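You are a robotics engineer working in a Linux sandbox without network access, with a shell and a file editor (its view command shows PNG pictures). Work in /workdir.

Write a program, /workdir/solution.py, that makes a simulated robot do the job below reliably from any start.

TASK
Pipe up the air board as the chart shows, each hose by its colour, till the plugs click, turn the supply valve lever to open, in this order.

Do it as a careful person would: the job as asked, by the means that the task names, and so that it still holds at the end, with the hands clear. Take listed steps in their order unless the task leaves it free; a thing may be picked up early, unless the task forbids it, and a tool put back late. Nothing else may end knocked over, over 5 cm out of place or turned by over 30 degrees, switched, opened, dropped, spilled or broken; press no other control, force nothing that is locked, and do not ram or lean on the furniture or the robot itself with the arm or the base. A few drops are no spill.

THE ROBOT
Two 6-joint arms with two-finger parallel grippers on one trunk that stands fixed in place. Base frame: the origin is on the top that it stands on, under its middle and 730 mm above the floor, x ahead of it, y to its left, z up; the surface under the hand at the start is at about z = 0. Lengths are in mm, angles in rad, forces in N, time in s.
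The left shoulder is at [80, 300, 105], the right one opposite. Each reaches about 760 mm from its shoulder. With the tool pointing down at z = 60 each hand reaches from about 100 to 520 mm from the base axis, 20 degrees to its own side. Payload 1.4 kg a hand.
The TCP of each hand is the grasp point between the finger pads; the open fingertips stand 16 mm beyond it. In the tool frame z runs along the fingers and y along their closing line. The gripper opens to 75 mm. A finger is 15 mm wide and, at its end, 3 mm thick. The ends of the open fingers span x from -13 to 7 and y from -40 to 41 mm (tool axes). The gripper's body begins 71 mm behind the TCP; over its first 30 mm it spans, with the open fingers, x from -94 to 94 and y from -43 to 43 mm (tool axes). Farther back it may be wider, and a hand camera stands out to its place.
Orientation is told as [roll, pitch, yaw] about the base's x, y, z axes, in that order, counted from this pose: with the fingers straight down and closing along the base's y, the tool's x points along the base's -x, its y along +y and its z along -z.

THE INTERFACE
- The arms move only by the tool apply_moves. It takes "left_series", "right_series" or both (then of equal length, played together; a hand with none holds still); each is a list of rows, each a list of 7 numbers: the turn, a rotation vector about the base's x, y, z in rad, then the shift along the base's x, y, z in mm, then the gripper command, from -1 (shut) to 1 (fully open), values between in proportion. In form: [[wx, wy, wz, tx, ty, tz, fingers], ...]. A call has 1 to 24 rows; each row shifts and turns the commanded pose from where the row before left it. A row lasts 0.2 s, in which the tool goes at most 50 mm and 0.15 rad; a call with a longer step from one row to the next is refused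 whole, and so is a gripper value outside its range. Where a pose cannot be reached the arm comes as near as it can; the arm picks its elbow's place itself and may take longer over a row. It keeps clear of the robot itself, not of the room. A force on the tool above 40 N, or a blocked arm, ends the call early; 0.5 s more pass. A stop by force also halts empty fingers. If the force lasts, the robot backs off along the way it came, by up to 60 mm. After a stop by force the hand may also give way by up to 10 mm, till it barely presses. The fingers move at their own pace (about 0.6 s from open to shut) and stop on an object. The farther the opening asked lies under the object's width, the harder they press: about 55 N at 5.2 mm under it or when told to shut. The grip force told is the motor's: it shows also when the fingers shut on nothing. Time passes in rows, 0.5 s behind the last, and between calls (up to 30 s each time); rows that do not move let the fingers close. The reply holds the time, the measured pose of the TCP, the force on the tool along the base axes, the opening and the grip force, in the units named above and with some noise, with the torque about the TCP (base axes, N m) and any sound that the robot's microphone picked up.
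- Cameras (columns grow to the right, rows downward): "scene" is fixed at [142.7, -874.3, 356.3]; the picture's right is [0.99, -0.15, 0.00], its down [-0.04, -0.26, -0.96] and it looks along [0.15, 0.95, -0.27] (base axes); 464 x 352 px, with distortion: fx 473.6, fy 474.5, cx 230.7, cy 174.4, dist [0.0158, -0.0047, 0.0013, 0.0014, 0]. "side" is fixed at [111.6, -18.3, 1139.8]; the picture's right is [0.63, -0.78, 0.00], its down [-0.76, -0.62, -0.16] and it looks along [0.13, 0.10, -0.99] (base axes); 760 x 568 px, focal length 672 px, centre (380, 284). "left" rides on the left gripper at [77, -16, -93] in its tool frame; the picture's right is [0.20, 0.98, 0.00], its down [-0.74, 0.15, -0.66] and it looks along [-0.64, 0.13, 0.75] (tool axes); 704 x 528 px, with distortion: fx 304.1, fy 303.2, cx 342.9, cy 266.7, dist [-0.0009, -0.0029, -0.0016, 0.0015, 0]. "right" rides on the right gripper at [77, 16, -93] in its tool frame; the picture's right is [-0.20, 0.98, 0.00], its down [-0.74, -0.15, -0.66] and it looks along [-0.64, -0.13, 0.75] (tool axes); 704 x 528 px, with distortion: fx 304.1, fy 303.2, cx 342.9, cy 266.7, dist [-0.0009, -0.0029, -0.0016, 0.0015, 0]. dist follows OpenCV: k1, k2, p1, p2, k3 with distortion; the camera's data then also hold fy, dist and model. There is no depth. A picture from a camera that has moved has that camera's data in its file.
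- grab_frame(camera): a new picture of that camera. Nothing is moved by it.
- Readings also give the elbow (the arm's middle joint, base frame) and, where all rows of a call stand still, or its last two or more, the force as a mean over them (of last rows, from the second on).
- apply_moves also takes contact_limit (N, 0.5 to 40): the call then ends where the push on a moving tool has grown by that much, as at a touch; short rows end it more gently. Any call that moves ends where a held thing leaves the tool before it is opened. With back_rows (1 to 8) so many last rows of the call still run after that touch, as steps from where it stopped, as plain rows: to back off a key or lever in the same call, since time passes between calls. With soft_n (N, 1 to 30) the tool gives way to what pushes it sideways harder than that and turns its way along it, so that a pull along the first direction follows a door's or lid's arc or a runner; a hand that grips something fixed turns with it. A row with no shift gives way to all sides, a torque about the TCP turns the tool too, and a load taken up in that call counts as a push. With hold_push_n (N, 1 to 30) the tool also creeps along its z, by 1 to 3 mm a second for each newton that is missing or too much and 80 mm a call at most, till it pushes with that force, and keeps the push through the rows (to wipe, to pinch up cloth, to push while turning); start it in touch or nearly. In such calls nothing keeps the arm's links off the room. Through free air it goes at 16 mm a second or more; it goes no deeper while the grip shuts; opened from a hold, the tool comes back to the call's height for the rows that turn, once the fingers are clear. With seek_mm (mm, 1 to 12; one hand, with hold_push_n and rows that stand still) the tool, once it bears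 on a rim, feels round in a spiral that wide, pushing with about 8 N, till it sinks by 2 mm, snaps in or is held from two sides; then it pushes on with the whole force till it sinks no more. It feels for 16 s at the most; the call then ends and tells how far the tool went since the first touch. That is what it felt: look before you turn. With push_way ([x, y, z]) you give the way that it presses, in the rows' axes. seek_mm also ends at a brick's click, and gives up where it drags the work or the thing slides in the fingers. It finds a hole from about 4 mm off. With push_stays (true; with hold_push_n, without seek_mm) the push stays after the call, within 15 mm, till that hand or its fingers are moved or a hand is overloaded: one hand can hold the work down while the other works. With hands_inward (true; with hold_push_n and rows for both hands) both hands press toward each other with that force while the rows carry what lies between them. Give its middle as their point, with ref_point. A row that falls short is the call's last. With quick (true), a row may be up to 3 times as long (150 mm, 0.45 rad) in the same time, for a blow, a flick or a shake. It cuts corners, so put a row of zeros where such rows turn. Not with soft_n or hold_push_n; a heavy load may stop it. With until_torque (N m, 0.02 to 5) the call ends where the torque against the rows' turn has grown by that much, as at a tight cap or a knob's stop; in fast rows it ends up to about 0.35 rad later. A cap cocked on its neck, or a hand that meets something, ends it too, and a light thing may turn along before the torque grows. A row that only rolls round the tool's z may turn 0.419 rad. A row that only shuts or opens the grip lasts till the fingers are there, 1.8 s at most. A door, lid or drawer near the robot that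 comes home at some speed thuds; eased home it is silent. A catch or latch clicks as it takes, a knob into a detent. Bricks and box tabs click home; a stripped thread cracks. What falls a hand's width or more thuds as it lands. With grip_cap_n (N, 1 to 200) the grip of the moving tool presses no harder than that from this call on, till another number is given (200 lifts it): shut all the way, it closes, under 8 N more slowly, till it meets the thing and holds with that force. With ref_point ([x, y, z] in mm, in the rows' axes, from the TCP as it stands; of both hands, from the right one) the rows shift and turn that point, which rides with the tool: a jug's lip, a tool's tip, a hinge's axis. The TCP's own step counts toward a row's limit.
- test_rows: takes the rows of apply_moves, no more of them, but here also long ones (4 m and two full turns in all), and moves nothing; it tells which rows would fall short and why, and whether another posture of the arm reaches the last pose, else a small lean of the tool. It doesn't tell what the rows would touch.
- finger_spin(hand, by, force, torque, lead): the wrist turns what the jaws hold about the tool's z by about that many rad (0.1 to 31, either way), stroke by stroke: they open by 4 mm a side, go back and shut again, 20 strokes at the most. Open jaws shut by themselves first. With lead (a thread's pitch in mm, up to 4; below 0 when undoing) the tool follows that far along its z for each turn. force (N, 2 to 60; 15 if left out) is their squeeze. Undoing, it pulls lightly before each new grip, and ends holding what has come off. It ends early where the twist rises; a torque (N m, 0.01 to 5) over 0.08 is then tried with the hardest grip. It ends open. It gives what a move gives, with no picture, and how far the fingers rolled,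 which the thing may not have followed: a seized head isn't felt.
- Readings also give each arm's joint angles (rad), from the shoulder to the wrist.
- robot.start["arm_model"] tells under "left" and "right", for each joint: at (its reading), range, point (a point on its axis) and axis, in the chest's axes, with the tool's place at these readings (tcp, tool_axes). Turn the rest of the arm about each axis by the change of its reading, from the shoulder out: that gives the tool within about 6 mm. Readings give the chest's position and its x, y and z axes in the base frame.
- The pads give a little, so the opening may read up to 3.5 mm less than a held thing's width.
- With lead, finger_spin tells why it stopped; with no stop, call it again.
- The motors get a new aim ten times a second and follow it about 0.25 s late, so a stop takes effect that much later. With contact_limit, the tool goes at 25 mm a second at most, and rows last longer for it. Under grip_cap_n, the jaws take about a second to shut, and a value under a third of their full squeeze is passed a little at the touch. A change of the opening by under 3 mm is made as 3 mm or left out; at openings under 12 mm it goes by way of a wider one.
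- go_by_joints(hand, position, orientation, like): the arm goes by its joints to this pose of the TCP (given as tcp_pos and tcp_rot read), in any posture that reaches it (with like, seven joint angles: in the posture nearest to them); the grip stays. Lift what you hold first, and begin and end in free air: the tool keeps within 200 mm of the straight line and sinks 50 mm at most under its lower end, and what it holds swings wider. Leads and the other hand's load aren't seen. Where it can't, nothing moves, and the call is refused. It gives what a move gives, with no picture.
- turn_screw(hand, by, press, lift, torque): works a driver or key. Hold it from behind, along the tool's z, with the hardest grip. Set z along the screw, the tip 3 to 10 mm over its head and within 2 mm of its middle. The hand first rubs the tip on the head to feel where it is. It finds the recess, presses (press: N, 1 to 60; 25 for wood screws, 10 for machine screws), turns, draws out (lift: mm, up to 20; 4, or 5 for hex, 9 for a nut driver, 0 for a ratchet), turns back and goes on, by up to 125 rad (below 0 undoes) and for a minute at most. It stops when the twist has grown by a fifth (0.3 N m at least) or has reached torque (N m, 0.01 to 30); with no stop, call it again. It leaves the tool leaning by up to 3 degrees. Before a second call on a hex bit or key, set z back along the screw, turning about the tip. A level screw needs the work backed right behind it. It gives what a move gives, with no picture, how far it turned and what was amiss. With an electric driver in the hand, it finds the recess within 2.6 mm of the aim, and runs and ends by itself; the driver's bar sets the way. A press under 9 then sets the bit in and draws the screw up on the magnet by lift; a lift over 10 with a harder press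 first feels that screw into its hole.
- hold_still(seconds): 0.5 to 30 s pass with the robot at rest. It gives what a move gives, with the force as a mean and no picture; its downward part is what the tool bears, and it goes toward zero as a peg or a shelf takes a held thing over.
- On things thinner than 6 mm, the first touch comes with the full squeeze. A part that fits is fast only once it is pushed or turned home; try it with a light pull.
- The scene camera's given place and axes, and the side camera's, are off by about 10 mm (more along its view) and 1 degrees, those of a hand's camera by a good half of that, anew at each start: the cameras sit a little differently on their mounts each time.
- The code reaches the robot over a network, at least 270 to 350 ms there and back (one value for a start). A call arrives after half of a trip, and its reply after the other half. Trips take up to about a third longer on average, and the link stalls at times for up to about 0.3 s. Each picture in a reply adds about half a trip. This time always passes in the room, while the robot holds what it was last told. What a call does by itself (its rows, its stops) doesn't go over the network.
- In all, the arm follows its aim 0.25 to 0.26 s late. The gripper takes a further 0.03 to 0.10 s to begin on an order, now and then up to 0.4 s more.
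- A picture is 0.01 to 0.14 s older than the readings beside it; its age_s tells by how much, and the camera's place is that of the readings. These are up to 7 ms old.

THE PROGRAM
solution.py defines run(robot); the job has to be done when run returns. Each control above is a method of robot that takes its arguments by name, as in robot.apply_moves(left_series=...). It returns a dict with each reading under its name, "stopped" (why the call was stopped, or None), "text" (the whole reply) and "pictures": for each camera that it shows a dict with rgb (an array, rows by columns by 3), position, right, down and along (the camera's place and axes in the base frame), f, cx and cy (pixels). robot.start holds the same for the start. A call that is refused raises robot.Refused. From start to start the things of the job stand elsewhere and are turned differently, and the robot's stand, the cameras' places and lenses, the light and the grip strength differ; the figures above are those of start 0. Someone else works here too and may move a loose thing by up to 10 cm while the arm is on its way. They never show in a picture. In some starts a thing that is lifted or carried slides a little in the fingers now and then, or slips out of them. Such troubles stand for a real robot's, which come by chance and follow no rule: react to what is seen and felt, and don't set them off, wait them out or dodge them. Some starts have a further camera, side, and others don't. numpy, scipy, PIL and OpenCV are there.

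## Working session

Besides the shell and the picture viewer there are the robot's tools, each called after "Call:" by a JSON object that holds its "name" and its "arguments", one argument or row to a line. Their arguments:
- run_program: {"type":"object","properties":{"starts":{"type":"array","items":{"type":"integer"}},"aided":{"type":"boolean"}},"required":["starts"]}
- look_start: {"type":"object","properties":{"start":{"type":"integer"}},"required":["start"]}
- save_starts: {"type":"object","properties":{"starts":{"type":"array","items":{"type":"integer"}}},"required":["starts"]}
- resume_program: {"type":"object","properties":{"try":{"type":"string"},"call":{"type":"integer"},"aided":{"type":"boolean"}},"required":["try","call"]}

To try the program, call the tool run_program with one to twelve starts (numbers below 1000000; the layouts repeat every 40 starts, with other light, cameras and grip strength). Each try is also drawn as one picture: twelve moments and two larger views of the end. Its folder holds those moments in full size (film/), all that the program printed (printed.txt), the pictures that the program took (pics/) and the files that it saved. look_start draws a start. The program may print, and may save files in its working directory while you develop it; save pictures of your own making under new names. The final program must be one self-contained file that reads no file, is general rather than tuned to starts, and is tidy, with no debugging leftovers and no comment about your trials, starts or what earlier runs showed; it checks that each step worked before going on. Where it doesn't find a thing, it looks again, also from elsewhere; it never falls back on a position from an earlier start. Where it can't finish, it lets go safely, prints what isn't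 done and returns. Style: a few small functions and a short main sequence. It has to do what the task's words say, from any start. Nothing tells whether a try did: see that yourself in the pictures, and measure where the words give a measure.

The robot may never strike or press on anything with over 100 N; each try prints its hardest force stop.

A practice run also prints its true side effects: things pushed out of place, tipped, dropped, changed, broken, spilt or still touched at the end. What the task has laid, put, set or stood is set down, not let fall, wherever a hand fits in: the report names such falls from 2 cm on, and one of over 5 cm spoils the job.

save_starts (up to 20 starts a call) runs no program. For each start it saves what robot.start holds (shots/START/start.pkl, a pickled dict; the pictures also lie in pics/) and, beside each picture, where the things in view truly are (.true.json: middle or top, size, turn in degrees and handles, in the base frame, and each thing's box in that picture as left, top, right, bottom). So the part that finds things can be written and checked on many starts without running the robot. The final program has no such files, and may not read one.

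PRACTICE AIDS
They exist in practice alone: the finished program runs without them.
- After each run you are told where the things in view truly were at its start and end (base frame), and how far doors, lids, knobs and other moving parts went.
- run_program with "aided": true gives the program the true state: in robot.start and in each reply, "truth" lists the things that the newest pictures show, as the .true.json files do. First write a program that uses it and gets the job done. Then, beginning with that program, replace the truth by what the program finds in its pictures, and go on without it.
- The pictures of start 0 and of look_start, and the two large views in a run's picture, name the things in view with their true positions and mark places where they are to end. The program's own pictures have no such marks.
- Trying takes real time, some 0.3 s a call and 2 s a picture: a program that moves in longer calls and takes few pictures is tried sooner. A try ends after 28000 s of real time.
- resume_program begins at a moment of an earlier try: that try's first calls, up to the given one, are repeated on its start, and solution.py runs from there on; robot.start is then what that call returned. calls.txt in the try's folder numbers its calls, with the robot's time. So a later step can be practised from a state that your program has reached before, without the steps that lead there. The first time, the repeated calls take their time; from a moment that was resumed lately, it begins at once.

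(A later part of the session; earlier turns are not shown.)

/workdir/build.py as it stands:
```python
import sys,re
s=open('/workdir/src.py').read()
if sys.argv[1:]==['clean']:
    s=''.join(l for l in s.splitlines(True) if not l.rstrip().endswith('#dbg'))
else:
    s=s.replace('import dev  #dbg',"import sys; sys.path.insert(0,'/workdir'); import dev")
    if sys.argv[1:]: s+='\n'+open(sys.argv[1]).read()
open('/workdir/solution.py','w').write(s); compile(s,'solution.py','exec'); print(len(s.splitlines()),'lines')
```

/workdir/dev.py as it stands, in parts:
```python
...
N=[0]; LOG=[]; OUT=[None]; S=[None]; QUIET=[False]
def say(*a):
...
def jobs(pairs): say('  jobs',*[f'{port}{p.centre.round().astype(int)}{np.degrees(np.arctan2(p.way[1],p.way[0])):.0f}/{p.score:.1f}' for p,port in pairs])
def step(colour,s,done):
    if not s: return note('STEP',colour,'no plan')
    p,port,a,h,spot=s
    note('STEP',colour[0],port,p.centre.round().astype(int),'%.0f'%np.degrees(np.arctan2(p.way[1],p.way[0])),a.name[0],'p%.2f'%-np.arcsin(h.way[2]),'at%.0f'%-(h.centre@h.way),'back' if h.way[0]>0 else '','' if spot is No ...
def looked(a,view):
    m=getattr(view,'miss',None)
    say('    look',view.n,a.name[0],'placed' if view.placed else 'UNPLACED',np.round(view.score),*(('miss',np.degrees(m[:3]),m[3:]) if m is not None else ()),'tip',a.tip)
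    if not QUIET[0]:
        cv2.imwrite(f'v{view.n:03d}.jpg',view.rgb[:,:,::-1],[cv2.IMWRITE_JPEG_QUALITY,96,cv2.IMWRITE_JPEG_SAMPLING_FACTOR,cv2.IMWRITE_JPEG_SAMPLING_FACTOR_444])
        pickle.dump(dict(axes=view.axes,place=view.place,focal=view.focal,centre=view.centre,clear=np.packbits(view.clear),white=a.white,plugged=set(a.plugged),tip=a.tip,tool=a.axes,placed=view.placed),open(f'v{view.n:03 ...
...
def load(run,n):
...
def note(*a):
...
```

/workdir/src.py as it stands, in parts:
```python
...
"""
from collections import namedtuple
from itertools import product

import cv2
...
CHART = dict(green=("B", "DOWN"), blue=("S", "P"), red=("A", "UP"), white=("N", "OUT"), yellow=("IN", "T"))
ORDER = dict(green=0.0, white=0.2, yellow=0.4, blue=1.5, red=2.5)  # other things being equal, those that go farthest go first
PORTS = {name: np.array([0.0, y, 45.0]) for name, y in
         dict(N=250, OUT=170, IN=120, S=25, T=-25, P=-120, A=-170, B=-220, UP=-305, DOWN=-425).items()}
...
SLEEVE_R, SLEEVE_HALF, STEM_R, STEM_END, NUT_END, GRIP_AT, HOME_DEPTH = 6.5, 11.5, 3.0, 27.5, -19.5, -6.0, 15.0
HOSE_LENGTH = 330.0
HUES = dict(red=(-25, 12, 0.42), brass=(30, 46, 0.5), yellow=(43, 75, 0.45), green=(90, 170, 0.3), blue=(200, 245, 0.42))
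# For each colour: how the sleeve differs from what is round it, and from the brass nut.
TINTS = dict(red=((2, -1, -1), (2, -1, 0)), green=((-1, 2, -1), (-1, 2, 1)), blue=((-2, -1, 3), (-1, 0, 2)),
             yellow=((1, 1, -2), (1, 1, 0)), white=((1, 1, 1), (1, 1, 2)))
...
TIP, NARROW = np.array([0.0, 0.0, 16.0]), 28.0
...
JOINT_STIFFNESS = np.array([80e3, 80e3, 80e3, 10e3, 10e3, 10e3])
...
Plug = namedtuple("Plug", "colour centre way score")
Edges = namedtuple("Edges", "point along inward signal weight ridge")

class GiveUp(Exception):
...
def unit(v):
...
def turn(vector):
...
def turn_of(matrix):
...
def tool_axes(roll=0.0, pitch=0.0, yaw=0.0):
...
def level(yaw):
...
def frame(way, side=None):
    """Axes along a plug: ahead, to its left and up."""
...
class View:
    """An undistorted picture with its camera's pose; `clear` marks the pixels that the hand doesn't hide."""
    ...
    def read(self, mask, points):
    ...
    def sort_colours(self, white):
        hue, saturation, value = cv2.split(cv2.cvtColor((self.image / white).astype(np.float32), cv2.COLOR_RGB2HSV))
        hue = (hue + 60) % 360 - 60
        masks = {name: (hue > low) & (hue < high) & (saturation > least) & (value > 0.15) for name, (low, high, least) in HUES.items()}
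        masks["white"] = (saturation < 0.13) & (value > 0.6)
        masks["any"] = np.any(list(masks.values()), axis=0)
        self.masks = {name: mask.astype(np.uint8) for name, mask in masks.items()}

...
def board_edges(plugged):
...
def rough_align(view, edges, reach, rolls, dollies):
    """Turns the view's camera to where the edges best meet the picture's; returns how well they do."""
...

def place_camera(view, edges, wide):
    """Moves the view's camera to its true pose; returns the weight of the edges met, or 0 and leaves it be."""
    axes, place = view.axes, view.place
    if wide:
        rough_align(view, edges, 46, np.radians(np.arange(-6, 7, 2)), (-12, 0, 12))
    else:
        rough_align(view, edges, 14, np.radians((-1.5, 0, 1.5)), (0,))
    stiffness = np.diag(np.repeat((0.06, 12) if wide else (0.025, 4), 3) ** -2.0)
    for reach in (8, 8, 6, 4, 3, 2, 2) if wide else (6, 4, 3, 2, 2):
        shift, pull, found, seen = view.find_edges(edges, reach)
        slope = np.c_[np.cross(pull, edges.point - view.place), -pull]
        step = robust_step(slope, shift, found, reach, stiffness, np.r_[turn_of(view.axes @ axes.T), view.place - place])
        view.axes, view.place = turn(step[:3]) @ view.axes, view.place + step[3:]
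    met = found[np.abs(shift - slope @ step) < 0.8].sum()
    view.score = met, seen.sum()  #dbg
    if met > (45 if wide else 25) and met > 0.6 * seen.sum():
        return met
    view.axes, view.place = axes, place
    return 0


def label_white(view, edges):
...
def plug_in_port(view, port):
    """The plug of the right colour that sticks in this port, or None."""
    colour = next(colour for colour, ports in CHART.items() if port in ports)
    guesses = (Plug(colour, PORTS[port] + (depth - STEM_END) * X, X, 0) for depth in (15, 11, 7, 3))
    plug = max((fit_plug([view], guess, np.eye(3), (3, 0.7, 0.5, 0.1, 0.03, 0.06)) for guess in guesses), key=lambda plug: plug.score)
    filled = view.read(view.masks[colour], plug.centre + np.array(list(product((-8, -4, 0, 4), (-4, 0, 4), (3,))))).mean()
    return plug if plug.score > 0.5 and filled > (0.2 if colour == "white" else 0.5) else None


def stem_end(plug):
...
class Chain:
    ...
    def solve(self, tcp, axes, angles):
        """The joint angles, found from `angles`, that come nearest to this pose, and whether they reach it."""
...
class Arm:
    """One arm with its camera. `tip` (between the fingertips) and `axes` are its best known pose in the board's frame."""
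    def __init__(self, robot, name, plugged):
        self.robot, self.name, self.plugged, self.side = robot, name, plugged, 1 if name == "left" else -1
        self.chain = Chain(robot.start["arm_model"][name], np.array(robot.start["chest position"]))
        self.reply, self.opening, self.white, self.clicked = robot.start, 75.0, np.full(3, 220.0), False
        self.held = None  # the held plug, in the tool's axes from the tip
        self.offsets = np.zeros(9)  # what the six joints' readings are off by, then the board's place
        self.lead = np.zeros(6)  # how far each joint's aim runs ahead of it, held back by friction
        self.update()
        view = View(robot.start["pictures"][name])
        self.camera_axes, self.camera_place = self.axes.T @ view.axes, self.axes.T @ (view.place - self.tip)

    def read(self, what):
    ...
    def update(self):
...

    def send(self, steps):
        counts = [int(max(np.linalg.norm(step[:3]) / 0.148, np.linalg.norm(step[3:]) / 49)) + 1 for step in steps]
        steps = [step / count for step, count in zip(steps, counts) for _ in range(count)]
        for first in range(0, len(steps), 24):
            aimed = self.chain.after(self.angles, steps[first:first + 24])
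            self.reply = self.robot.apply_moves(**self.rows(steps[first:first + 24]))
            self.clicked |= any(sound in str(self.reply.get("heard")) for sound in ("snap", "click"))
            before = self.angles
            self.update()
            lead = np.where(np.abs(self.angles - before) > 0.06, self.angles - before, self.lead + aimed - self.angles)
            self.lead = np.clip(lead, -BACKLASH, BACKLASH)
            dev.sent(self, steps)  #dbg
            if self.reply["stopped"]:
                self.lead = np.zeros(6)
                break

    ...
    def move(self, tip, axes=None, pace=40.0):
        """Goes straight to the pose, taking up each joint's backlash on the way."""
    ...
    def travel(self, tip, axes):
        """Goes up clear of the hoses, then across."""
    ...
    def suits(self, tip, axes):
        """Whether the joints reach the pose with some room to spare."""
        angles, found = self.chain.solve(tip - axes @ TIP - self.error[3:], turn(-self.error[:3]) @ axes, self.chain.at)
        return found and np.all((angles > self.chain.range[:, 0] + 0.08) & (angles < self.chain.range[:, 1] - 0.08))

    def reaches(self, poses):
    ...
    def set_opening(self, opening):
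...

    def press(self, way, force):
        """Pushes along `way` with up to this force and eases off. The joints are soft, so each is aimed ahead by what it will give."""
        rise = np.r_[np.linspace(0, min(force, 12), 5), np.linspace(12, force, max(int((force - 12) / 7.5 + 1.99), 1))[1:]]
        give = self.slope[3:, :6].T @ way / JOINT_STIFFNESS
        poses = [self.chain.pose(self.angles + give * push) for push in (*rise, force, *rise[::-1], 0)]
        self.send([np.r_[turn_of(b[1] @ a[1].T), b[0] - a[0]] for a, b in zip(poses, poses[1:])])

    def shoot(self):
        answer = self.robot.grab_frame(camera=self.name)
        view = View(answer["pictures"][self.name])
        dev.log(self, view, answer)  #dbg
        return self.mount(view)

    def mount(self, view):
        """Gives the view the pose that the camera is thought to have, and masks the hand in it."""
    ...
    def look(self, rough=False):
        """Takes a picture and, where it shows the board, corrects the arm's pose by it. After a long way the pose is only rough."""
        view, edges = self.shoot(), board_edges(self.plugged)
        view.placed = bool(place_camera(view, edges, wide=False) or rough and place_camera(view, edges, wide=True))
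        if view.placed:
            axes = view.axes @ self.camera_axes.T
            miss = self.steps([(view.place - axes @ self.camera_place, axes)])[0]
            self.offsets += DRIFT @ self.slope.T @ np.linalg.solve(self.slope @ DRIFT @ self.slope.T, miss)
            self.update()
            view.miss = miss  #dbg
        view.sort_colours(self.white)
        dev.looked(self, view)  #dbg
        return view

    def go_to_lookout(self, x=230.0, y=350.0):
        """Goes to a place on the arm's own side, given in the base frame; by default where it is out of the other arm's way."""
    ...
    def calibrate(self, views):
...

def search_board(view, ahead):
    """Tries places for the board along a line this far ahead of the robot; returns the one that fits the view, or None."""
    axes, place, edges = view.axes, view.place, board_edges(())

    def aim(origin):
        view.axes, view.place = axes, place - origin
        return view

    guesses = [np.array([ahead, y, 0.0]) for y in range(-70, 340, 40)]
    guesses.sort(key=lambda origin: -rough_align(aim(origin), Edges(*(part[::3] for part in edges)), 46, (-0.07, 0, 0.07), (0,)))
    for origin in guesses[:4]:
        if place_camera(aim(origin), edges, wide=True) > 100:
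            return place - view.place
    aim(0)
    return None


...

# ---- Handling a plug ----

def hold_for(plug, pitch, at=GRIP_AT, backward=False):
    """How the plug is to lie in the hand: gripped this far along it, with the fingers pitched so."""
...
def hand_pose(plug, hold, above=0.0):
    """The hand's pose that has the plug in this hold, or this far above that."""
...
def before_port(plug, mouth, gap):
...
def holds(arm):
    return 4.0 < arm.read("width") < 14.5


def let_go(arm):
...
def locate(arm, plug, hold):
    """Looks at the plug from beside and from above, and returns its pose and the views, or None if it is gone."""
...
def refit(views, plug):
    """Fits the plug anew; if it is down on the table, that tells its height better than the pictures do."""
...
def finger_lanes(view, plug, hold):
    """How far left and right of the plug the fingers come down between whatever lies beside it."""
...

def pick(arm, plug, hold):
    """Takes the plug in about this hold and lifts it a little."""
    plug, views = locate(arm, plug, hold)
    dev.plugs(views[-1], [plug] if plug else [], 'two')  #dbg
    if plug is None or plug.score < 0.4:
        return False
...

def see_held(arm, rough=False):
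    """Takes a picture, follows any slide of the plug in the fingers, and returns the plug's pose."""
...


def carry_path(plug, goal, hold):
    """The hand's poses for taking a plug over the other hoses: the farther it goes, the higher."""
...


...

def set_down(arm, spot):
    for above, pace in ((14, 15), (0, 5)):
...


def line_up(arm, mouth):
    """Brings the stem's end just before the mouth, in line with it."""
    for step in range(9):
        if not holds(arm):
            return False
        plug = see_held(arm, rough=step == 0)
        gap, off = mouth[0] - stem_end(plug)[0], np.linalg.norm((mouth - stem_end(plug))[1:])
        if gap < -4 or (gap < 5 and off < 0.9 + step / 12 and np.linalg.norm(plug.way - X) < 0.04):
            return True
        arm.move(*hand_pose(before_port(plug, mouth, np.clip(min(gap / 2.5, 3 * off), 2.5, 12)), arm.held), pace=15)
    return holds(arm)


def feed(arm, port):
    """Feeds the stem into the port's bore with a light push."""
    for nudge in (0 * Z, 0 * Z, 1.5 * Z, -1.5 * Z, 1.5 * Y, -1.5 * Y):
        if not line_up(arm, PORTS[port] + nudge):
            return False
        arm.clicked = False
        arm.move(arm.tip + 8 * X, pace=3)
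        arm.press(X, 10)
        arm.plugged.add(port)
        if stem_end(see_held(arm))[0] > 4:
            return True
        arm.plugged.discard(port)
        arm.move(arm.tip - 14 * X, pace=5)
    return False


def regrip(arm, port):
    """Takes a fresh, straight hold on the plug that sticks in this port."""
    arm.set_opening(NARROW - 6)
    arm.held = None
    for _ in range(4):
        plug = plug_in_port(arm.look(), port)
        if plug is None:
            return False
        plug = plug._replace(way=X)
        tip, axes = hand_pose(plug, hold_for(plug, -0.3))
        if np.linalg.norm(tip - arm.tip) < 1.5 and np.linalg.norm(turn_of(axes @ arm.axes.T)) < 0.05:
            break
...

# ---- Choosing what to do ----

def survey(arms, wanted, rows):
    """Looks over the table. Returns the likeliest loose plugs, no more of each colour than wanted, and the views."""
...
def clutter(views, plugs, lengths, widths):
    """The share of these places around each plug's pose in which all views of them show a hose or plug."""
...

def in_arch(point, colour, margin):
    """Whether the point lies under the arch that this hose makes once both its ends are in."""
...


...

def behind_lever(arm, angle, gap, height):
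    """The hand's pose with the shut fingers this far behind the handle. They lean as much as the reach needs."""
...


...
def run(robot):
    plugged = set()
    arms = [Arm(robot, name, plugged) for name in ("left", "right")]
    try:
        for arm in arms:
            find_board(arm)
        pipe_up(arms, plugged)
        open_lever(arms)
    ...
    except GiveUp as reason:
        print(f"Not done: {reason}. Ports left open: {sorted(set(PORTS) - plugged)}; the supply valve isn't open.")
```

```bash
cd /workdir && cp src.py src_v2.py && python - <<'EOF'
s=open('src.py').read()
def rep(a,b,n=1):
    global s
    assert s.count(a)>=1,a
    assert n!=1 or s.count(a)==1,(a,s.count(a))
    s=s.replace(a,b)
def section(a,b,new):
    global s
    i=s.index(a); j=s.index(b,i); s=s[:i]+new+s[j:]
rep("from collections import namedtuple\nfrom itertools import product\n","from collections import Counter, namedtuple\nfrom itertools import permutations, product\n")
rep('''ORDER = dict(green=0.0, white=0.2, yellow=0.4, blue=1.5, red=2.5)  # other things being equal, those that go farthest go first
''','')
rep('''HOSE_LENGTH = 330.0
''','''HOSE_LENGTH = 330.0
# Drawing a loose hose up by one plug till it hangs clear: the height, the hand's pitch and the least x at each stage.
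HOIST = ((200, -0.75, -170), (300, -1.1, -130), (380, -1.4, -110), (430, -1.5, -100))
''')
rep('''Edges = namedtuple''','''Step = namedtuple("Step", "plug arm hold spot port")
Edges = namedtuple''')
rep('''        self.masks = {name''','''        masks["pale"] = (saturation < 0.16) & (value > 0.33)
        self.masks = {name''')
rep('''def place_camera(view, edges, wide):
    """Moves the view's camera to its true pose; returns the weight of the edges met, or 0 and leaves it be."""
    axes, place = view.axes, view.place
''','''def place_camera(view, edges, wide, share=0.6):
    """Moves the view's camera to its true pose; returns the weight of the edges met, or 0 and leaves it be."""
    axes, place = view.axes, view.place
    grazing = np.clip((unit(place - edges.point)[:, 2] - 0.1) / 0.12, 0, 1)
    edges = edges._replace(weight=edges.weight * np.where(edges.point[:, 2] > 63, grazing, 1))
''')
rep("and met > 0.6 * seen.sum():","and met > share * seen.sum():")
rep('''    filled = view.read(view.masks[colour], plug.centre + np.array(list(product((-8, -4, 0, 4), (-4, 0, 4), (3,))))).mean()
    return plug if plug.score > 0.5 and filled > (0.2 if colour == "white" else 0.5) else None
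''','''    sleeve = plug.centre + np.array(list(product((-8, -4, 0, 4), (-3, 0, 3), (3,))))
    return plug if plug.score > 0.6 and view.read(view.masks[colour.replace("white", "pale")], sleeve).mean() > 0.5 else None
''')
# arm
rep("self.reply, self.opening, self.white, self.clicked = robot.start, 75.0, np.full(3, 220.0), False","self.reply, self.opening, self.white, self.clicked, self.placed = robot.start, 75.0, np.full(3, 220.0), False, False")
rep('''    def send(self, steps):
        counts = [int(max(np.linalg.norm(step[:3]) / 0.148, np.linalg.norm(step[3:]) / 49)) + 1 for step in steps]
''','''    def send(self, steps, quick=False):
        counts = [int(max(np.linalg.norm(step[:3]) / 0.148, np.linalg.norm(step[3:]) / 49) / (3 if quick else 1)) + 1 for step in steps]
''')
rep("self.robot.apply_moves(**self.rows(steps[first:first + 24]))","self.robot.apply_moves(**self.rows(steps[first:first + 24]), quick=quick)")
rep('''        """Whether the joints reach the pose with some room to spare."""
        angles, found = self.chain.solve(tip - axes @ TIP - self.error[3:], turn(-self.error[:3]) @ axes, self.chain.at)
        return found and np.all((angles > self.chain.range[:, 0] + 0.08) & (angles < self.chain.range[:, 1] - 0.08))
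''','''        """Whether the joints reach the pose with some room to spare; fine work low down needs a well bent elbow."""
        angles, found = self.chain.solve(tip - axes @ TIP + self.offsets[6:], axes, self.chain.at)
        free = np.all((angles > self.chain.range[:, 0] + 0.1) & (angles < self.chain.range[:, 1] - 0.1))
        return found and free and angles[2] > (0.95 if tip[2] < 50 else 0.55)
''')
section("    def press(self, way, force):","    def shoot(self):",'''    def press(self, way, force):
        """Pushes along `way` with this force and eases off. The joints are soft, so each is aimed ahead by what it will give."""
        rise = np.linspace(0, min(force, 12), 5)
        give = self.slope[3:, :6].T @ way / JOINT_STIFFNESS
        poses = [self.chain.pose(self.angles + give * push) for push in (*rise, *[force] * (3 if force > 12 else 1), *rise[::-1], 0)]
        self.send([np.r_[turn_of(b[1] @ a[1].T), b[0] - a[0]] for a, b in zip(poses, poses[1:])], quick=force > 12)

''')
rep("        view.placed = bool(place_camera","        self.placed = view.placed = bool(place_camera")
section("def search_board(view, ahead):","# ---- Handling a plug",'''def search_board(view, guesses):
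    """Tries these places for the board; returns the one that fits the view best, or None."""
    axes, place, edges = view.axes, view.place, board_edges(())

    def aim(origin):
        view.axes, view.place = axes, place - origin
        return view

    guesses.sort(key=lambda origin: -rough_align(aim(origin), Edges(*(part[::3] for part in edges)), 46, (-0.07, 0, 0.07), (0,)))
    met, origin = max(((place_camera(aim(guess), edges, True, 0.76), place - view.place) for guess in guesses[:4]), key=lambda fit: fit[0])
    aim(origin)
    return origin if met > 100 else None


def find_board(arm, known=None):
    """Finds the fingertips and the board in the arm's camera, and the colour that white has in it."""
    views = [View(arm.robot.start["pictures"][arm.name])]
    arm.go_to_lookout(260, 330)
    views.append(arm.shoot())
    for lookout, distances in (((310, 130), (430,)), ((330, 60), (430, 400, 460)), ((300, 220), (430, 400, 460, 370, 490))):
        arm.go_to_lookout(*lookout)
        views.append(arm.shoot())
        arm.calibrate(views)
        view = views[-1]
        view.clear[6:-6, 6:-6] = 1
        for x in distances:
            places = range(-70, 340, 40) if known is None else known[1] + np.array([0, -20, 20])
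            origin = search_board(arm.mount(view), [np.array([x, y, 0.0]) for y in places])
            if origin is not None:
                arm.offsets[6:8], arm.white = origin[:2], label_white(view, board_edges(()))
                arm.update()
                if arm.look(rough=True).placed:
                    dev.note('board', arm.name, arm.offsets[6:], np.degrees(arm.offsets[:6]), arm.camera_place, arm.white)  #dbg
                    arm.opening = NARROW
                    arm.go_to_lookout()
                    return origin
                arm.offsets[:] = 0
                arm.update()
    raise GiveUp("the air board wasn't found")


''')
rep('''    return 4.0 < arm.read("width") < 14.5''','''    return 2.5 < arm.read("width") < 14.5''')
section("def pick(arm, plug, hold):","def see_held(",'''def close_in(arm, plug, hold):
    """Brings the open fingers just over the plug, steering by the camera. Returns the plug's pose and the hand's offset from it."""
    plug, views = locate(arm, plug, hold)
    dev.plugs(views[-1], [plug] if plug else [], 'two')  #dbg
    if plug is None or plug.score < 0.4:
        return None, None
    plug = refit(views, plug)
    left, right = finger_lanes(views[-1], plug, hold)
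    arm.opening, shift = left + right, (left - right) / 2 * frame(plug.way)[:, 1]
    dev.say('  lanes', left, right)  #dbg
    for _ in range(3):
        tip, axes = hand_pose(plug, hold, 17)
        arm.move(tip + shift, axes, pace=15)
        view = arm.look()
        plug = refit([views[0], view] if view.placed == views[0].placed else [view], plug)
        if np.linalg.norm((hand_pose(plug, hold)[0] + shift - arm.tip)[:2]) < 2.0:
            break
    return (plug, shift) if plug.score > 0.4 else (None, None)


def grasp(arm, plug):
    arm.set_opening(0.0)
    arm.held = plug._replace(centre=(plug.centre - arm.tip) @ arm.axes * [1, 0, 1], way=unit(plug.way @ arm.axes * [1, 0, 1]))
    dev.say('  held', arm.held.centre, 100 * arm.held.way, 'width', float(arm.read("width")))  #dbg
    return holds(arm)


def pick(arm, plug, hold):
    """Takes the plug, or the hose behind it, in about this hold and lifts it a little."""
    if hold.centre @ hold.way > -NUT_END:
        arm.travel(*hand_pose(plug, hold, 65))
        arm.look(rough=True)
        arm.move(*hand_pose(plug, hold, 17), pace=15)
        shift = 0
    else:
        plug, shift = close_in(arm, plug, hold)
    if plug is not None:
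        tip, axes = hand_pose(plug, hold)
        arm.move(tip + shift, axes, pace=6)
        dev.say('  down', arm.tip - tip - shift)  #dbg
        if arm.tip[2] - tip[2] < 4.5 and grasp(arm, plug):
            arm.move(arm.tip + 30 * Z, pace=10)
    return holds(arm)


''')
section("def carry_path(plug, goal, hold):","def set_down(",'''def hoists(arm, hold):
    """Whether the hose is to be carried hanging: it must be loose, and held with its plug pointing away from the wrist."""
    return hold.way[0] < 0 and not any(port in arm.plugged for port in CHART[hold.colour])


def rise(plug, hold, hoist):
    """The hand's poses on the way up from this pose of the plug: clear of the other hoses, or till the whole hose hangs."""
    x, y, z = plug.centre
    first = hand_pose(plug._replace(centre=np.array([min(x, -55), y, max(90, z + 20)]), way=unit(plug.way * [1, 1, 0])), hold)
    return [first] + [(np.array([max(min(x, -55), least), y, height]), tool_axes(pitch=pitch)) for height, pitch, least in HOIST if hoist]


def route(step):
    """The hand's poses from over the plug to over its spot and, if it is bound for a port, on to that."""
    plug, arm, hold, spot, port = step
    poses = rise(plug, hold, hoists(arm, hold)) + rise(spot, hold, hoists(arm, hold))[::-1]
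    return poses + [hand_pose(before_port(plug, PORTS[port], 35), hold, 35)] if port else poses


def carry(arm, step):
    plug = arm.held._replace(centre=arm.tip + arm.axes @ arm.held.centre - 30 * Z, way=arm.axes @ arm.held.way)
    for pose in route(step._replace(plug=plug, hold=arm.held)):
        if holds(arm):
            arm.move(*pose, pace=18)
    return holds(arm)


''')
section("def line_up(arm, mouth):","# ---- Choosing what to do",'''def line_up(arm, mouth):
    """Brings the stem's end just before the mouth, in line with it."""
    for step in range(10):
        if not holds(arm):
            break
        plug = see_held(arm, rough=step == 0 or not arm.placed)
        gap, off = mouth[0] - stem_end(plug)[0], np.linalg.norm((mouth - stem_end(plug))[1:])
        if not arm.placed:
            arm.move(*hand_pose(before_port(plug, mouth, 35), arm.held, 25), pace=15)
        elif gap < 5 and off < 0.9 + step / 8 and (gap < -4 or np.linalg.norm(plug.way - X) < 0.04 + step / 300):
            return True
        else:
            arm.move(*hand_pose(before_port(plug, mouth, np.clip(min(gap / 2.5, 3 * off), 2.5, 12)), arm.held), pace=15)
    return False


def depth_in(arm, port):
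    """How deep the held plug's stem is in the port's bore; 0 if it isn't in it."""
    end = stem_end(see_held(arm)) - PORTS[port] if holds(arm) else np.zeros(3)
    return end[0] if np.linalg.norm(end[1:]) < 4 else 0.0


def feed(arm, port):
    """Feeds the stem into the port's bore with a light push."""
    for nudge in (0 * Z, 0 * Z, 1.8 * Z, -1.8 * Z, 1.5 * Y, -1.5 * Y):
        if not line_up(arm, PORTS[port] + nudge):
            return False
        arm.clicked = False
        arm.move(arm.tip + 8 * X, pace=3)
        arm.press(X, 10)
        arm.plugged[port] = False
        if depth_in(arm, port) > 4:
            return True
        del arm.plugged[port]
        arm.move(arm.tip - 14 * X, pace=5)
    return False


def regrip(arm, port):
    """Takes a fresh, straight hold on the plug that sticks in this port."""
    arm.set_opening(NARROW - 6)
    arm.held = None
    for _ in range(4):
        plug = plug_in_port(arm.look(), port)
        if plug is None:
            return False
        plug = plug._replace(way=X)
        tip, axes = hand_pose(plug, hold_for(plug, -0.3))
        if np.linalg.norm(tip - arm.tip) < 1.5 and np.linalg.norm(turn_of(axes @ arm.axes.T)) < 0.05:
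            break
        arm.move(tip, axes, pace=8)
    dev.note('regrip', port, stem_end(plug))  #dbg
    return grasp(arm, plug)


def press_home(arm, port):
    """Presses the plug in, ever more firmly, till it clicks."""
    for force in (25, 30, 34, 37):
        if not arm.clicked:
            arm.press(X, force)
        depth = depth_in(arm, port)
        dev.say('  pressed', force, depth, arm.clicked)  #dbg
        if arm.clicked and depth > HOME_DEPTH - 3:
            arm.plugged[port] = True
            return True
        arm.clicked = False
        if depth < 4 or (force > 25 and not regrip(arm, port)):
            break
    return False


''')
section("def in_arch(point, colour, margin):","def behind_lever(",'''def find_covers(views):
    """The pairs of colours (upper, lower) where one hose lies across another: both run on to either side, and one shows."""
    table = np.moveaxis(np.mgrid[-360:0:1.5, -600:400:1.5, 6:7][..., 0], 0, -1)
    kernels, counts = np.zeros((18, 25, 25), np.uint8), Counter()
    for (index, kernel), reach in product(enumerate(kernels), (-12, -9.5, -7, 7, 9.5, 12)):
        kernel[tuple((12 + reach * level(index * np.pi / 18)[:2]).round().astype(int))] = 1
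    for view in views:
        shows = {colour: view.read(view.masks[colour], table) for colour in CHART}
        runs = {colour: np.any([cv2.erode(mask, kernel, borderValue=0) for kernel in kernels], axis=0) for colour, mask in shows.items()}
        counts.update({(a, b): int((shows[a] & runs[a] & runs[b]).sum()) for a, b in permutations(CHART, 2)})
    return {(a, b) for (a, b), count in counts.items() if count > 3 + counts[b, a] / 3}


def under_arch(point, colours, margin=28.0):
    """Whether the point lies under, or close by, an arch that one of these hoses makes once both its ends are in."""
    for colour in colours:
        a, b = (PORTS[port][1] for port in CHART[colour])
        depth, half = (HOSE_LENGTH - 0.57 * (a - b)) / 2, (a - b) / 2
        if (max(-32 - point[0], 0) / (depth + margin)) ** 2.5 + abs((point[1] - b - half) / (half + margin)) ** 2.5 < 1:
            return True
    return False


def other_end(spot, side):
    """Where the free plug comes to lie when a hanging hose that curls to this side is let down with the held one at the spot."""
    return spot._replace(centre=spot.centre + [-28, 113 * side, 0], way=level(0.3 * side))


def feasible(step):
    plug, arm, hold, spot, port = step
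    last = before_port(plug, PORTS[port], -20) if port else spot
    return (arm.suits(*hand_pose(last, hold))
            and arm.reaches([hand_pose(plug, hold, 50), hand_pose(plug, hold), *route(step), hand_pose(last, hold)]))


class Table:
    """What a survey shows, and the steps that could follow from it."""

    def __init__(self, arms, plugs, views):
        self.arms, self.plugged, self.views = arms, arms[0].plugged, views
        self.ends = {colour: [plug for plug in plugs if plug.colour == colour] for colour in CHART}
        self.open = {colour: [port for port in ports if port not in self.plugged] for colour, ports in CHART.items()}
        self.closed = [colour for colour in CHART if not self.open[colour]]

    def free_ends(self, colour, arches):
        return sum(not under_arch(plug.centre, arches) for plug in self.ends[colour])

    def order(self):
        """The hoses in the order that has the fewest lying under other hoses or under arches when their turn comes."""
        colours, covers = [colour for colour in CHART if self.ends[colour]], find_covers(self.views)
        dev.say('  covers', covers)  #dbg

        def cost(order):
            return sum((10, 2, 0)[self.free_ends(colour, [*self.closed, *order[:i]])] + 30 * i * (len(self.open[colour]) == 1)
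                       + 6 * sum((other, colour) in covers for other in order[i + 1:]) for i, colour in enumerate(order))

        return min(permutations(colours), key=cost)

    def curl(self, plug):
        """To which side of the plug the rest of its hose lies: 1 for left, -1 for right, 0 if that isn't seen."""
        return int(np.sign(sum(np.cross(plug.way, other.centre - plug.centre)[2] for other in self.ends[plug.colour])))

    def crowd(self, plugs):
        return clutter(self.views, plugs, range(-25, 26, 5), range(-21, 22, 3))

    def to_port(self, plug, side, arches):
        """The steps that would take the plug straight into a port, the best first."""
        ports = self.open[plug.colour]
        if len(ports) == 1:
            port, spots = ports[0], [before_port(plug, PORTS[ports[0]], 35)]
        elif side:
            port = ports[side > 0]
            spots = [plug._replace(centre=np.array([x, PORTS[port][1] + side * y, SLEEVE_R]), way=X)
                     for x in (-80, -100, -60, -120) for y in (0, 20, -20, 40)]
            spots = [spot for spot in spots if not under_arch(other_end(spot, side).centre, arches, 35)
                     and not under_arch(spot.centre + [-45, 65 * side, 0], arches, 8)]
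            crowds = self.crowd([other_end(spot, side) for spot in spots]).round(2) if spots else []
            spots = [spots[index] for index in np.argsort(crowds, kind="stable")[:4]]
        else:
            return []
        arms = sorted(self.arms, key=lambda arm: -arm.side * (plug.centre[1] + PORTS[port][1] + 2 * arm.offsets[7]))
        grips = [(arm, hold_for(plug, pitch)) for pitch in (-0.3, -0.37, -0.22) for arm in arms]
        return [Step(plug, arm, hold, spot, port) for arm, hold in grips if spots and arm.suits(*hand_pose(plug, hold))
                and arm.suits(*hand_pose(before_port(plug, PORTS[port], -20), hold)) for spot in spots]

    def resting_places(self, plug, arches):
        """Poses to lay the plug down in, the best first, each with the plugs that would then lie clear of these arches."""
        side, ports = self.curl(plug), self.open[plug.colour]
        spots = [plug._replace(centre=np.array([x, y, SLEEVE_R]), way=X) for x in range(-190, -59, 26) for y in range(-530, 341, 20)]
        if len(ports) == 1:
            anchor = next(PORTS[port] for port in CHART[plug.colour] if port not in ports)
            places = [[(spot, 0)] for spot in spots if 80 < (spot.centre - anchor)[1] * np.sign((PORTS[ports[0]] - anchor)[1]) < 190
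                      and spot.centre[0] > -150]
        else:
            posts = [np.array([0, 0, 0]), *(arm.chain.points[0] * [1, 1, 0] for arm in self.arms)] - self.arms[0].offsets[6:]
            places = [[(spot, side), (other_end(spot, side), -side)] for spot in spots if -530 < other_end(spot, side).centre[1] < 340
                      and np.linalg.norm(posts - spot.centre - [-130, 56 * side, 0], axis=1).min() > 130]
        lying, others = [[end for end, _ in place] for place in places], [colour for colour in CHART if colour != plug.colour]
        costs = (30 * sum(self.crowd(ends) for ends in zip(*lying)) + 15 * sum(clutter(self.views, ends, range(-160, -29, 10), range(-40, 41, 4)) for ends in zip(*lying))
                 + [sum(8 * under_arch(end.centre, arches, 35) + under_arch(end.centre, others) for end in ends) for ends in lying]
                 + [np.linalg.norm(ends[0].centre - plug.centre) / 400 for ends in lying])
        return [(lying[i][0], [end for end in places[i] if not under_arch(end[0].centre, arches, 35)]) for i in np.argsort(costs)]

    def to_rest(self, plug, at, arches):
        """The steps that would lay the plug down where the hose can be taken to a port once these arches stand."""
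        grips = [(arm, hold_for(plug, pitch, at, back)) for back in (False, True) for pitch in (-0.3, -0.1, 0.1, 0.3, -0.5, -0.8) for arm in self.arms]
        grips = [(arm, hold) for arm, hold in grips if arm.reaches([hand_pose(plug, hold, 50), hand_pose(plug, hold)])][:5]
        places = self.resting_places(plug, arches)[:150] if grips else []
        for yaw, (spot, ends) in product((0.0, 0.8, -0.8, 1.4, -1.4), places):
            spot = spot._replace(way=level(yaw))
            able = [(arm, hold) for arm, hold in grips if (yaw == 0 or not hoists(arm, hold)) and arm.suits(*hand_pose(spot, hold))]
            if able and any(self.to_port(end, side or 1, arches) for end, side in ends):
                yield from (Step(plug, arm, hold, spot, None) for arm, hold in able)

    def grips(self, colour, misses):
        """Where the hose might be gripped, as (plug, how far along it), the most promising first."""
        def cost(grip):
            plug, at = grip
            point = plug.centre + at * plug.way
            beside = clutter(self.views, [plug._replace(centre=point)], range(-8, 15, 2), (-17, -14, -11, 11, 14, 17))[0]
            tries = sum(np.linalg.norm(point - miss) < 8 for miss in misses)
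            return 6 * beside + 1.6 * tries + 2 * (plug.score < 0.8) + 5 * under_arch(point, self.closed, 20) + GRIPS[at]

        return sorted(((cost(grip), *grip) for grip in product(self.ends[colour], GRIPS)), key=lambda grip: grip[0])

    def step_for(self, colour, arches, misses, direct):
        """The best step that can be done for this hose; if not `direct`, it is only laid aside."""
        options = [(cost, self.to_port(plug, self.curl(plug), arches)) for cost, plug, at in self.grips(colour, misses) if direct and at == GRIP_AT]
        options += [(cost + 2, self.to_rest(plug, at, arches)) for cost, plug, at in self.grips(colour, misses)]
        return next((step for _, steps in sorted(options, key=lambda option: option[0]) for step in islice(steps, 12) if feasible(step)), None)

    def next_step(self, misses, make_room):
        """The next step for the hose whose turn it is. Any hose that its arch would shut in is first laid aside."""
        order = self.order()
        dev.say('  order', order)  #dbg
        for colour in order:
            arches = [*self.closed, colour]
            shut_in = [other for other in order if make_room and other != colour and len(self.open[colour]) == 2
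                       and self.free_ends(other, self.closed) and not self.free_ends(other, arches)]
            steps = (self.step_for(other, self.closed if other == colour else arches, misses, other == colour) for other in (*shut_in, colour))
            step = next(filter(None, steps), None)
            if step:
                return step
        return None


# ---- The job ----

def take_step(step):
    """Picks the plug up and lays it on the spot or plugs it in. Returns whether that worked."""
    plug, arm, hold, spot, port = step
    done = pick(arm, plug, hold) and carry(arm, step)
    done = done and (port is None or (feed(arm, port) and press_home(arm, port)))
    if port in arm.plugged or not holds(arm):
        let_go(arm)
    else:
        set_down(arm, spot._replace(centre=np.r_[min(spot.centre[0], -70), spot.centre[1], SLEEVE_R]))
    return done


def check_port(arms, port):
    """Looks at the port from close by and presses its plug home if need be. Returns whether it is home."""
    seated = before_port(Plug(None, None, X, 0), PORTS[port], -HOME_DEPTH)
    arm, other = sorted(arms, key=lambda arm: -arm.side * (PORTS[port][1] + arm.offsets[7]))
    if other.side * (other.tip[1] + other.offsets[7]) < 300:
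        other.go_to_lookout()
    for aside in (0, 25, -25):
        tip, axes = hand_pose(seated, hold_for(seated, -0.3), 50)
        arm.travel(tip + aside * Y - 15 * X, axes)
        plug = plug_in_port(arm.look(rough=True), port)
        dev.note('check', port, plug and stem_end(plug), plug and plug.score)  #dbg
        if plug:
            break
    else:
        del arm.plugged[port]
        return False
    arm.plugged[port] &= bool(stem_end(plug)[0] > HOME_DEPTH - 1.8)
    if not arm.plugged[port]:
        arm.clicked = False
        if regrip(arm, port) and not press_home(arm, port):
            arm.plugged[port] = bool(depth_in(arm, port) > HOME_DEPTH - 1)
        let_go(arm)
    return arm.plugged[port]


def pipe_up(arms, plugged):
    misses, rows, laid_aside = [], 1, 0
    for _ in range(50):
        wanted = Counter(colour for colour, ports in CHART.items() for port in ports if port not in plugged)
        if not wanted:
            if all([check_port(arms, port) for port in PORTS]):
                return
            continue
        plugs, views = survey(arms, wanted, rows)
        dev.jobs([(plug, plug.colour[0]) for plug in plugs])  #dbg
        if sum(plug.score > 0.7 for plug in plugs) < sum(wanted.values()) and rows < 2:
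            rows += 1
            continue
        step = Table(arms, plugs, views).next_step(misses, laid_aside < 8)
        done = step and take_step(step)
        dev.step(step, done)  #dbg
        if step and not done:
            misses.append(hand_pose(step.plug, step.hold)[0] * [1, 1, 0] + step.plug.centre * Z)
            if step.port in plugged:
                check_port(arms, step.port)
        laid_aside += bool(step and not step.port)
        rows = 1 if step else 3
        if len(misses) > 7 or _ > 35:  #dbg
            break  #dbg
    raise GiveUp("not all hoses could be plugged in")


''')
rep("from itertools import permutations, product","from itertools import islice, permutations, product")
rep("HOSE_LENGTH = 330.0\n","HOSE_LENGTH = 330.0\nGRIPS = {GRIP_AT: 0.0, -15.5: 1.0, -50.0: 2.0}  # by the sleeve, the nut or the hose, each with how unwelcome it is\n")
rep('''    plugged = set()
    arms = [Arm(robot, name, plugged) for name in ("left", "right")]
    try:
        for arm in arms:
            find_board(arm)
''','''    plugged = {}  # the ports with a plug in them, each with whether it has clicked
    arms = [Arm(robot, name, plugged) for name in ("left", "right")]
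    try:
        find_board(arms[1], find_board(arms[0]))
''')
rep("sorted(set(PORTS) - plugged)","[port for port in PORTS if not plugged.get(port)]")
open('src.py','w').write(s)
d=open('dev.py').read()
i=d.index("def step("); j=d.index("def looked")
d=d[:i]+'''def step(s,done):
    if not s: return note('STEP','no plan')
    p,a,h,spot,port=s
    note('STEP',p.colour[0],port or 'rest',p.centre.round().astype(int),'%.0f'%np.degrees(np.arctan2(p.way[1],p.way[0])),a.name[0],'p%.2f'%-np.arcsin(h.way[2]),'at%.0f'%-(h.centre@h.way),'back' if h.way[0]>0 else '',f'-> {spot.centre[:2].astype(int)}','ok' if done else 'FAIL',f't={a.reply["time"]:.0f} v{N[0]}')
'''+d[j:]
open('dev.py','w').write(d)
EOF
python build.py; cat > t_plan.py <<'EOF'
import dev,src,sys,time,pickle,re,numpy as np
from src import *
dev.QUIET[0]=True
def offline(run,ids):
    n=int(run.split('start')[1])%40
    class R:
        start=pickle.load(open(f'shots/{n}/start.pkl','rb'))
        def test_rows(self,**k): return "every row is in reach"
    views=[dev.load(run,i) for i in ids]; plugged={p:True for p in views[0].plugged}
    arms=[Arm(R(),name,plugged) for name in ('left','right')]
    Y0=float(re.search(r'board left \[\s*\S+\s+(\S+)',open(run+'/trace.txt').read())[1])
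    for a in arms: a.offsets[6:8]=428,Y0; a.update()
    plugs=[]
    for p in sorted((p for v in views for p in v.plugs),key=lambda p:-p.score):
        same=[q for q in plugs if q.colour==p.colour]
        if len(same)<sum(port not in plugged for port in CHART[p.colour]) and all(np.linalg.norm(q.centre-p.centre)>25 for q in same): plugs.append(p)
    return Table(arms,plugs,views)
if __name__=='__main__':
  for s in (0,1,2,6,7):
    run=f'runs/020_start{s}'; k=8 if s==6 else 7
    T=offline(run,range(k,k+4)); t=time.time(); print(s,find_covers(T.views),'%.1f'%(time.time()-t),T.order()); t=time.time()
    st=T.next_step([],True); print('   ',st.plug.colour,st.plug.centre,st.arm.name,st.spot.centre,st.port,'%.1fs'%(time.time()-t))
EOF
python t_plan.py; python - <<'EOF'
import dev,numpy as np
from src import *
dev.QUIET[0]=True
for n in (211,212,213,214,215,220):
    v=dev.load('/workdir/runs/020_start6',n); E=board_edges(v.plugged)
    print(n,v.placed,round(place_camera(v,E,False)),np.round(v.score),v.place)
EOF
```

```text
1131 lines
0 {('blue', 'red'), ('blue', 'green'), ('yellow', 'white')} 0.2 ('white', 'blue', 'red', 'green', 'yellow')
    white [-45.4  35.0   6.4] left [-80.0 170.0   6.5] OUT 0.3s
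1 {('green', 'white')} 0.3 ('green', 'white', 'blue', 'red', 'yellow')
    green [-104.0 -110.2    6.4] right [ -80.0 -425.0    6.5] DOWN 0.3s
2 {('white', 'green')} 0.3 ('blue', 'red', 'white', 'green', 'yellow')
    blue [ -95.7 -182.7    6.4] right [-60.0 -80.0   6.5] P 0.3s
6 {('white', 'green')} 0.2 ('blue', 'red', 'white', 'green', 'yellow')
    green [-69.6 -69.8   6.6] left [-60.0 210.0   6.5] None 0.6s
7 {('blue', 'green'), ('yellow', 'white')} 0.2 ('red', 'green', 'white', 'blue', 'yellow')
    red [ -77.9 -465.9    6.3] right [ -80.0 -305.0    6.5] UP 0.3s
211 True 74 [ 74.0 102.0] [-155.9 -321.0   98.8]
212 True 82 [ 82.0 118.0] [-150.1 -321.2  101.5]
213 True 82 [ 82.0 125.0] [-149.5 -321.7  102.7]
214 False 78 [ 78.0 115.0] [-149.4 -322.9   99.2]
215 False 71 [71.0 98.0] [-143.9 -323.7   94.5]
220 False 59 [59.0 81.0] [-142.2 -321.5   90.2]
```

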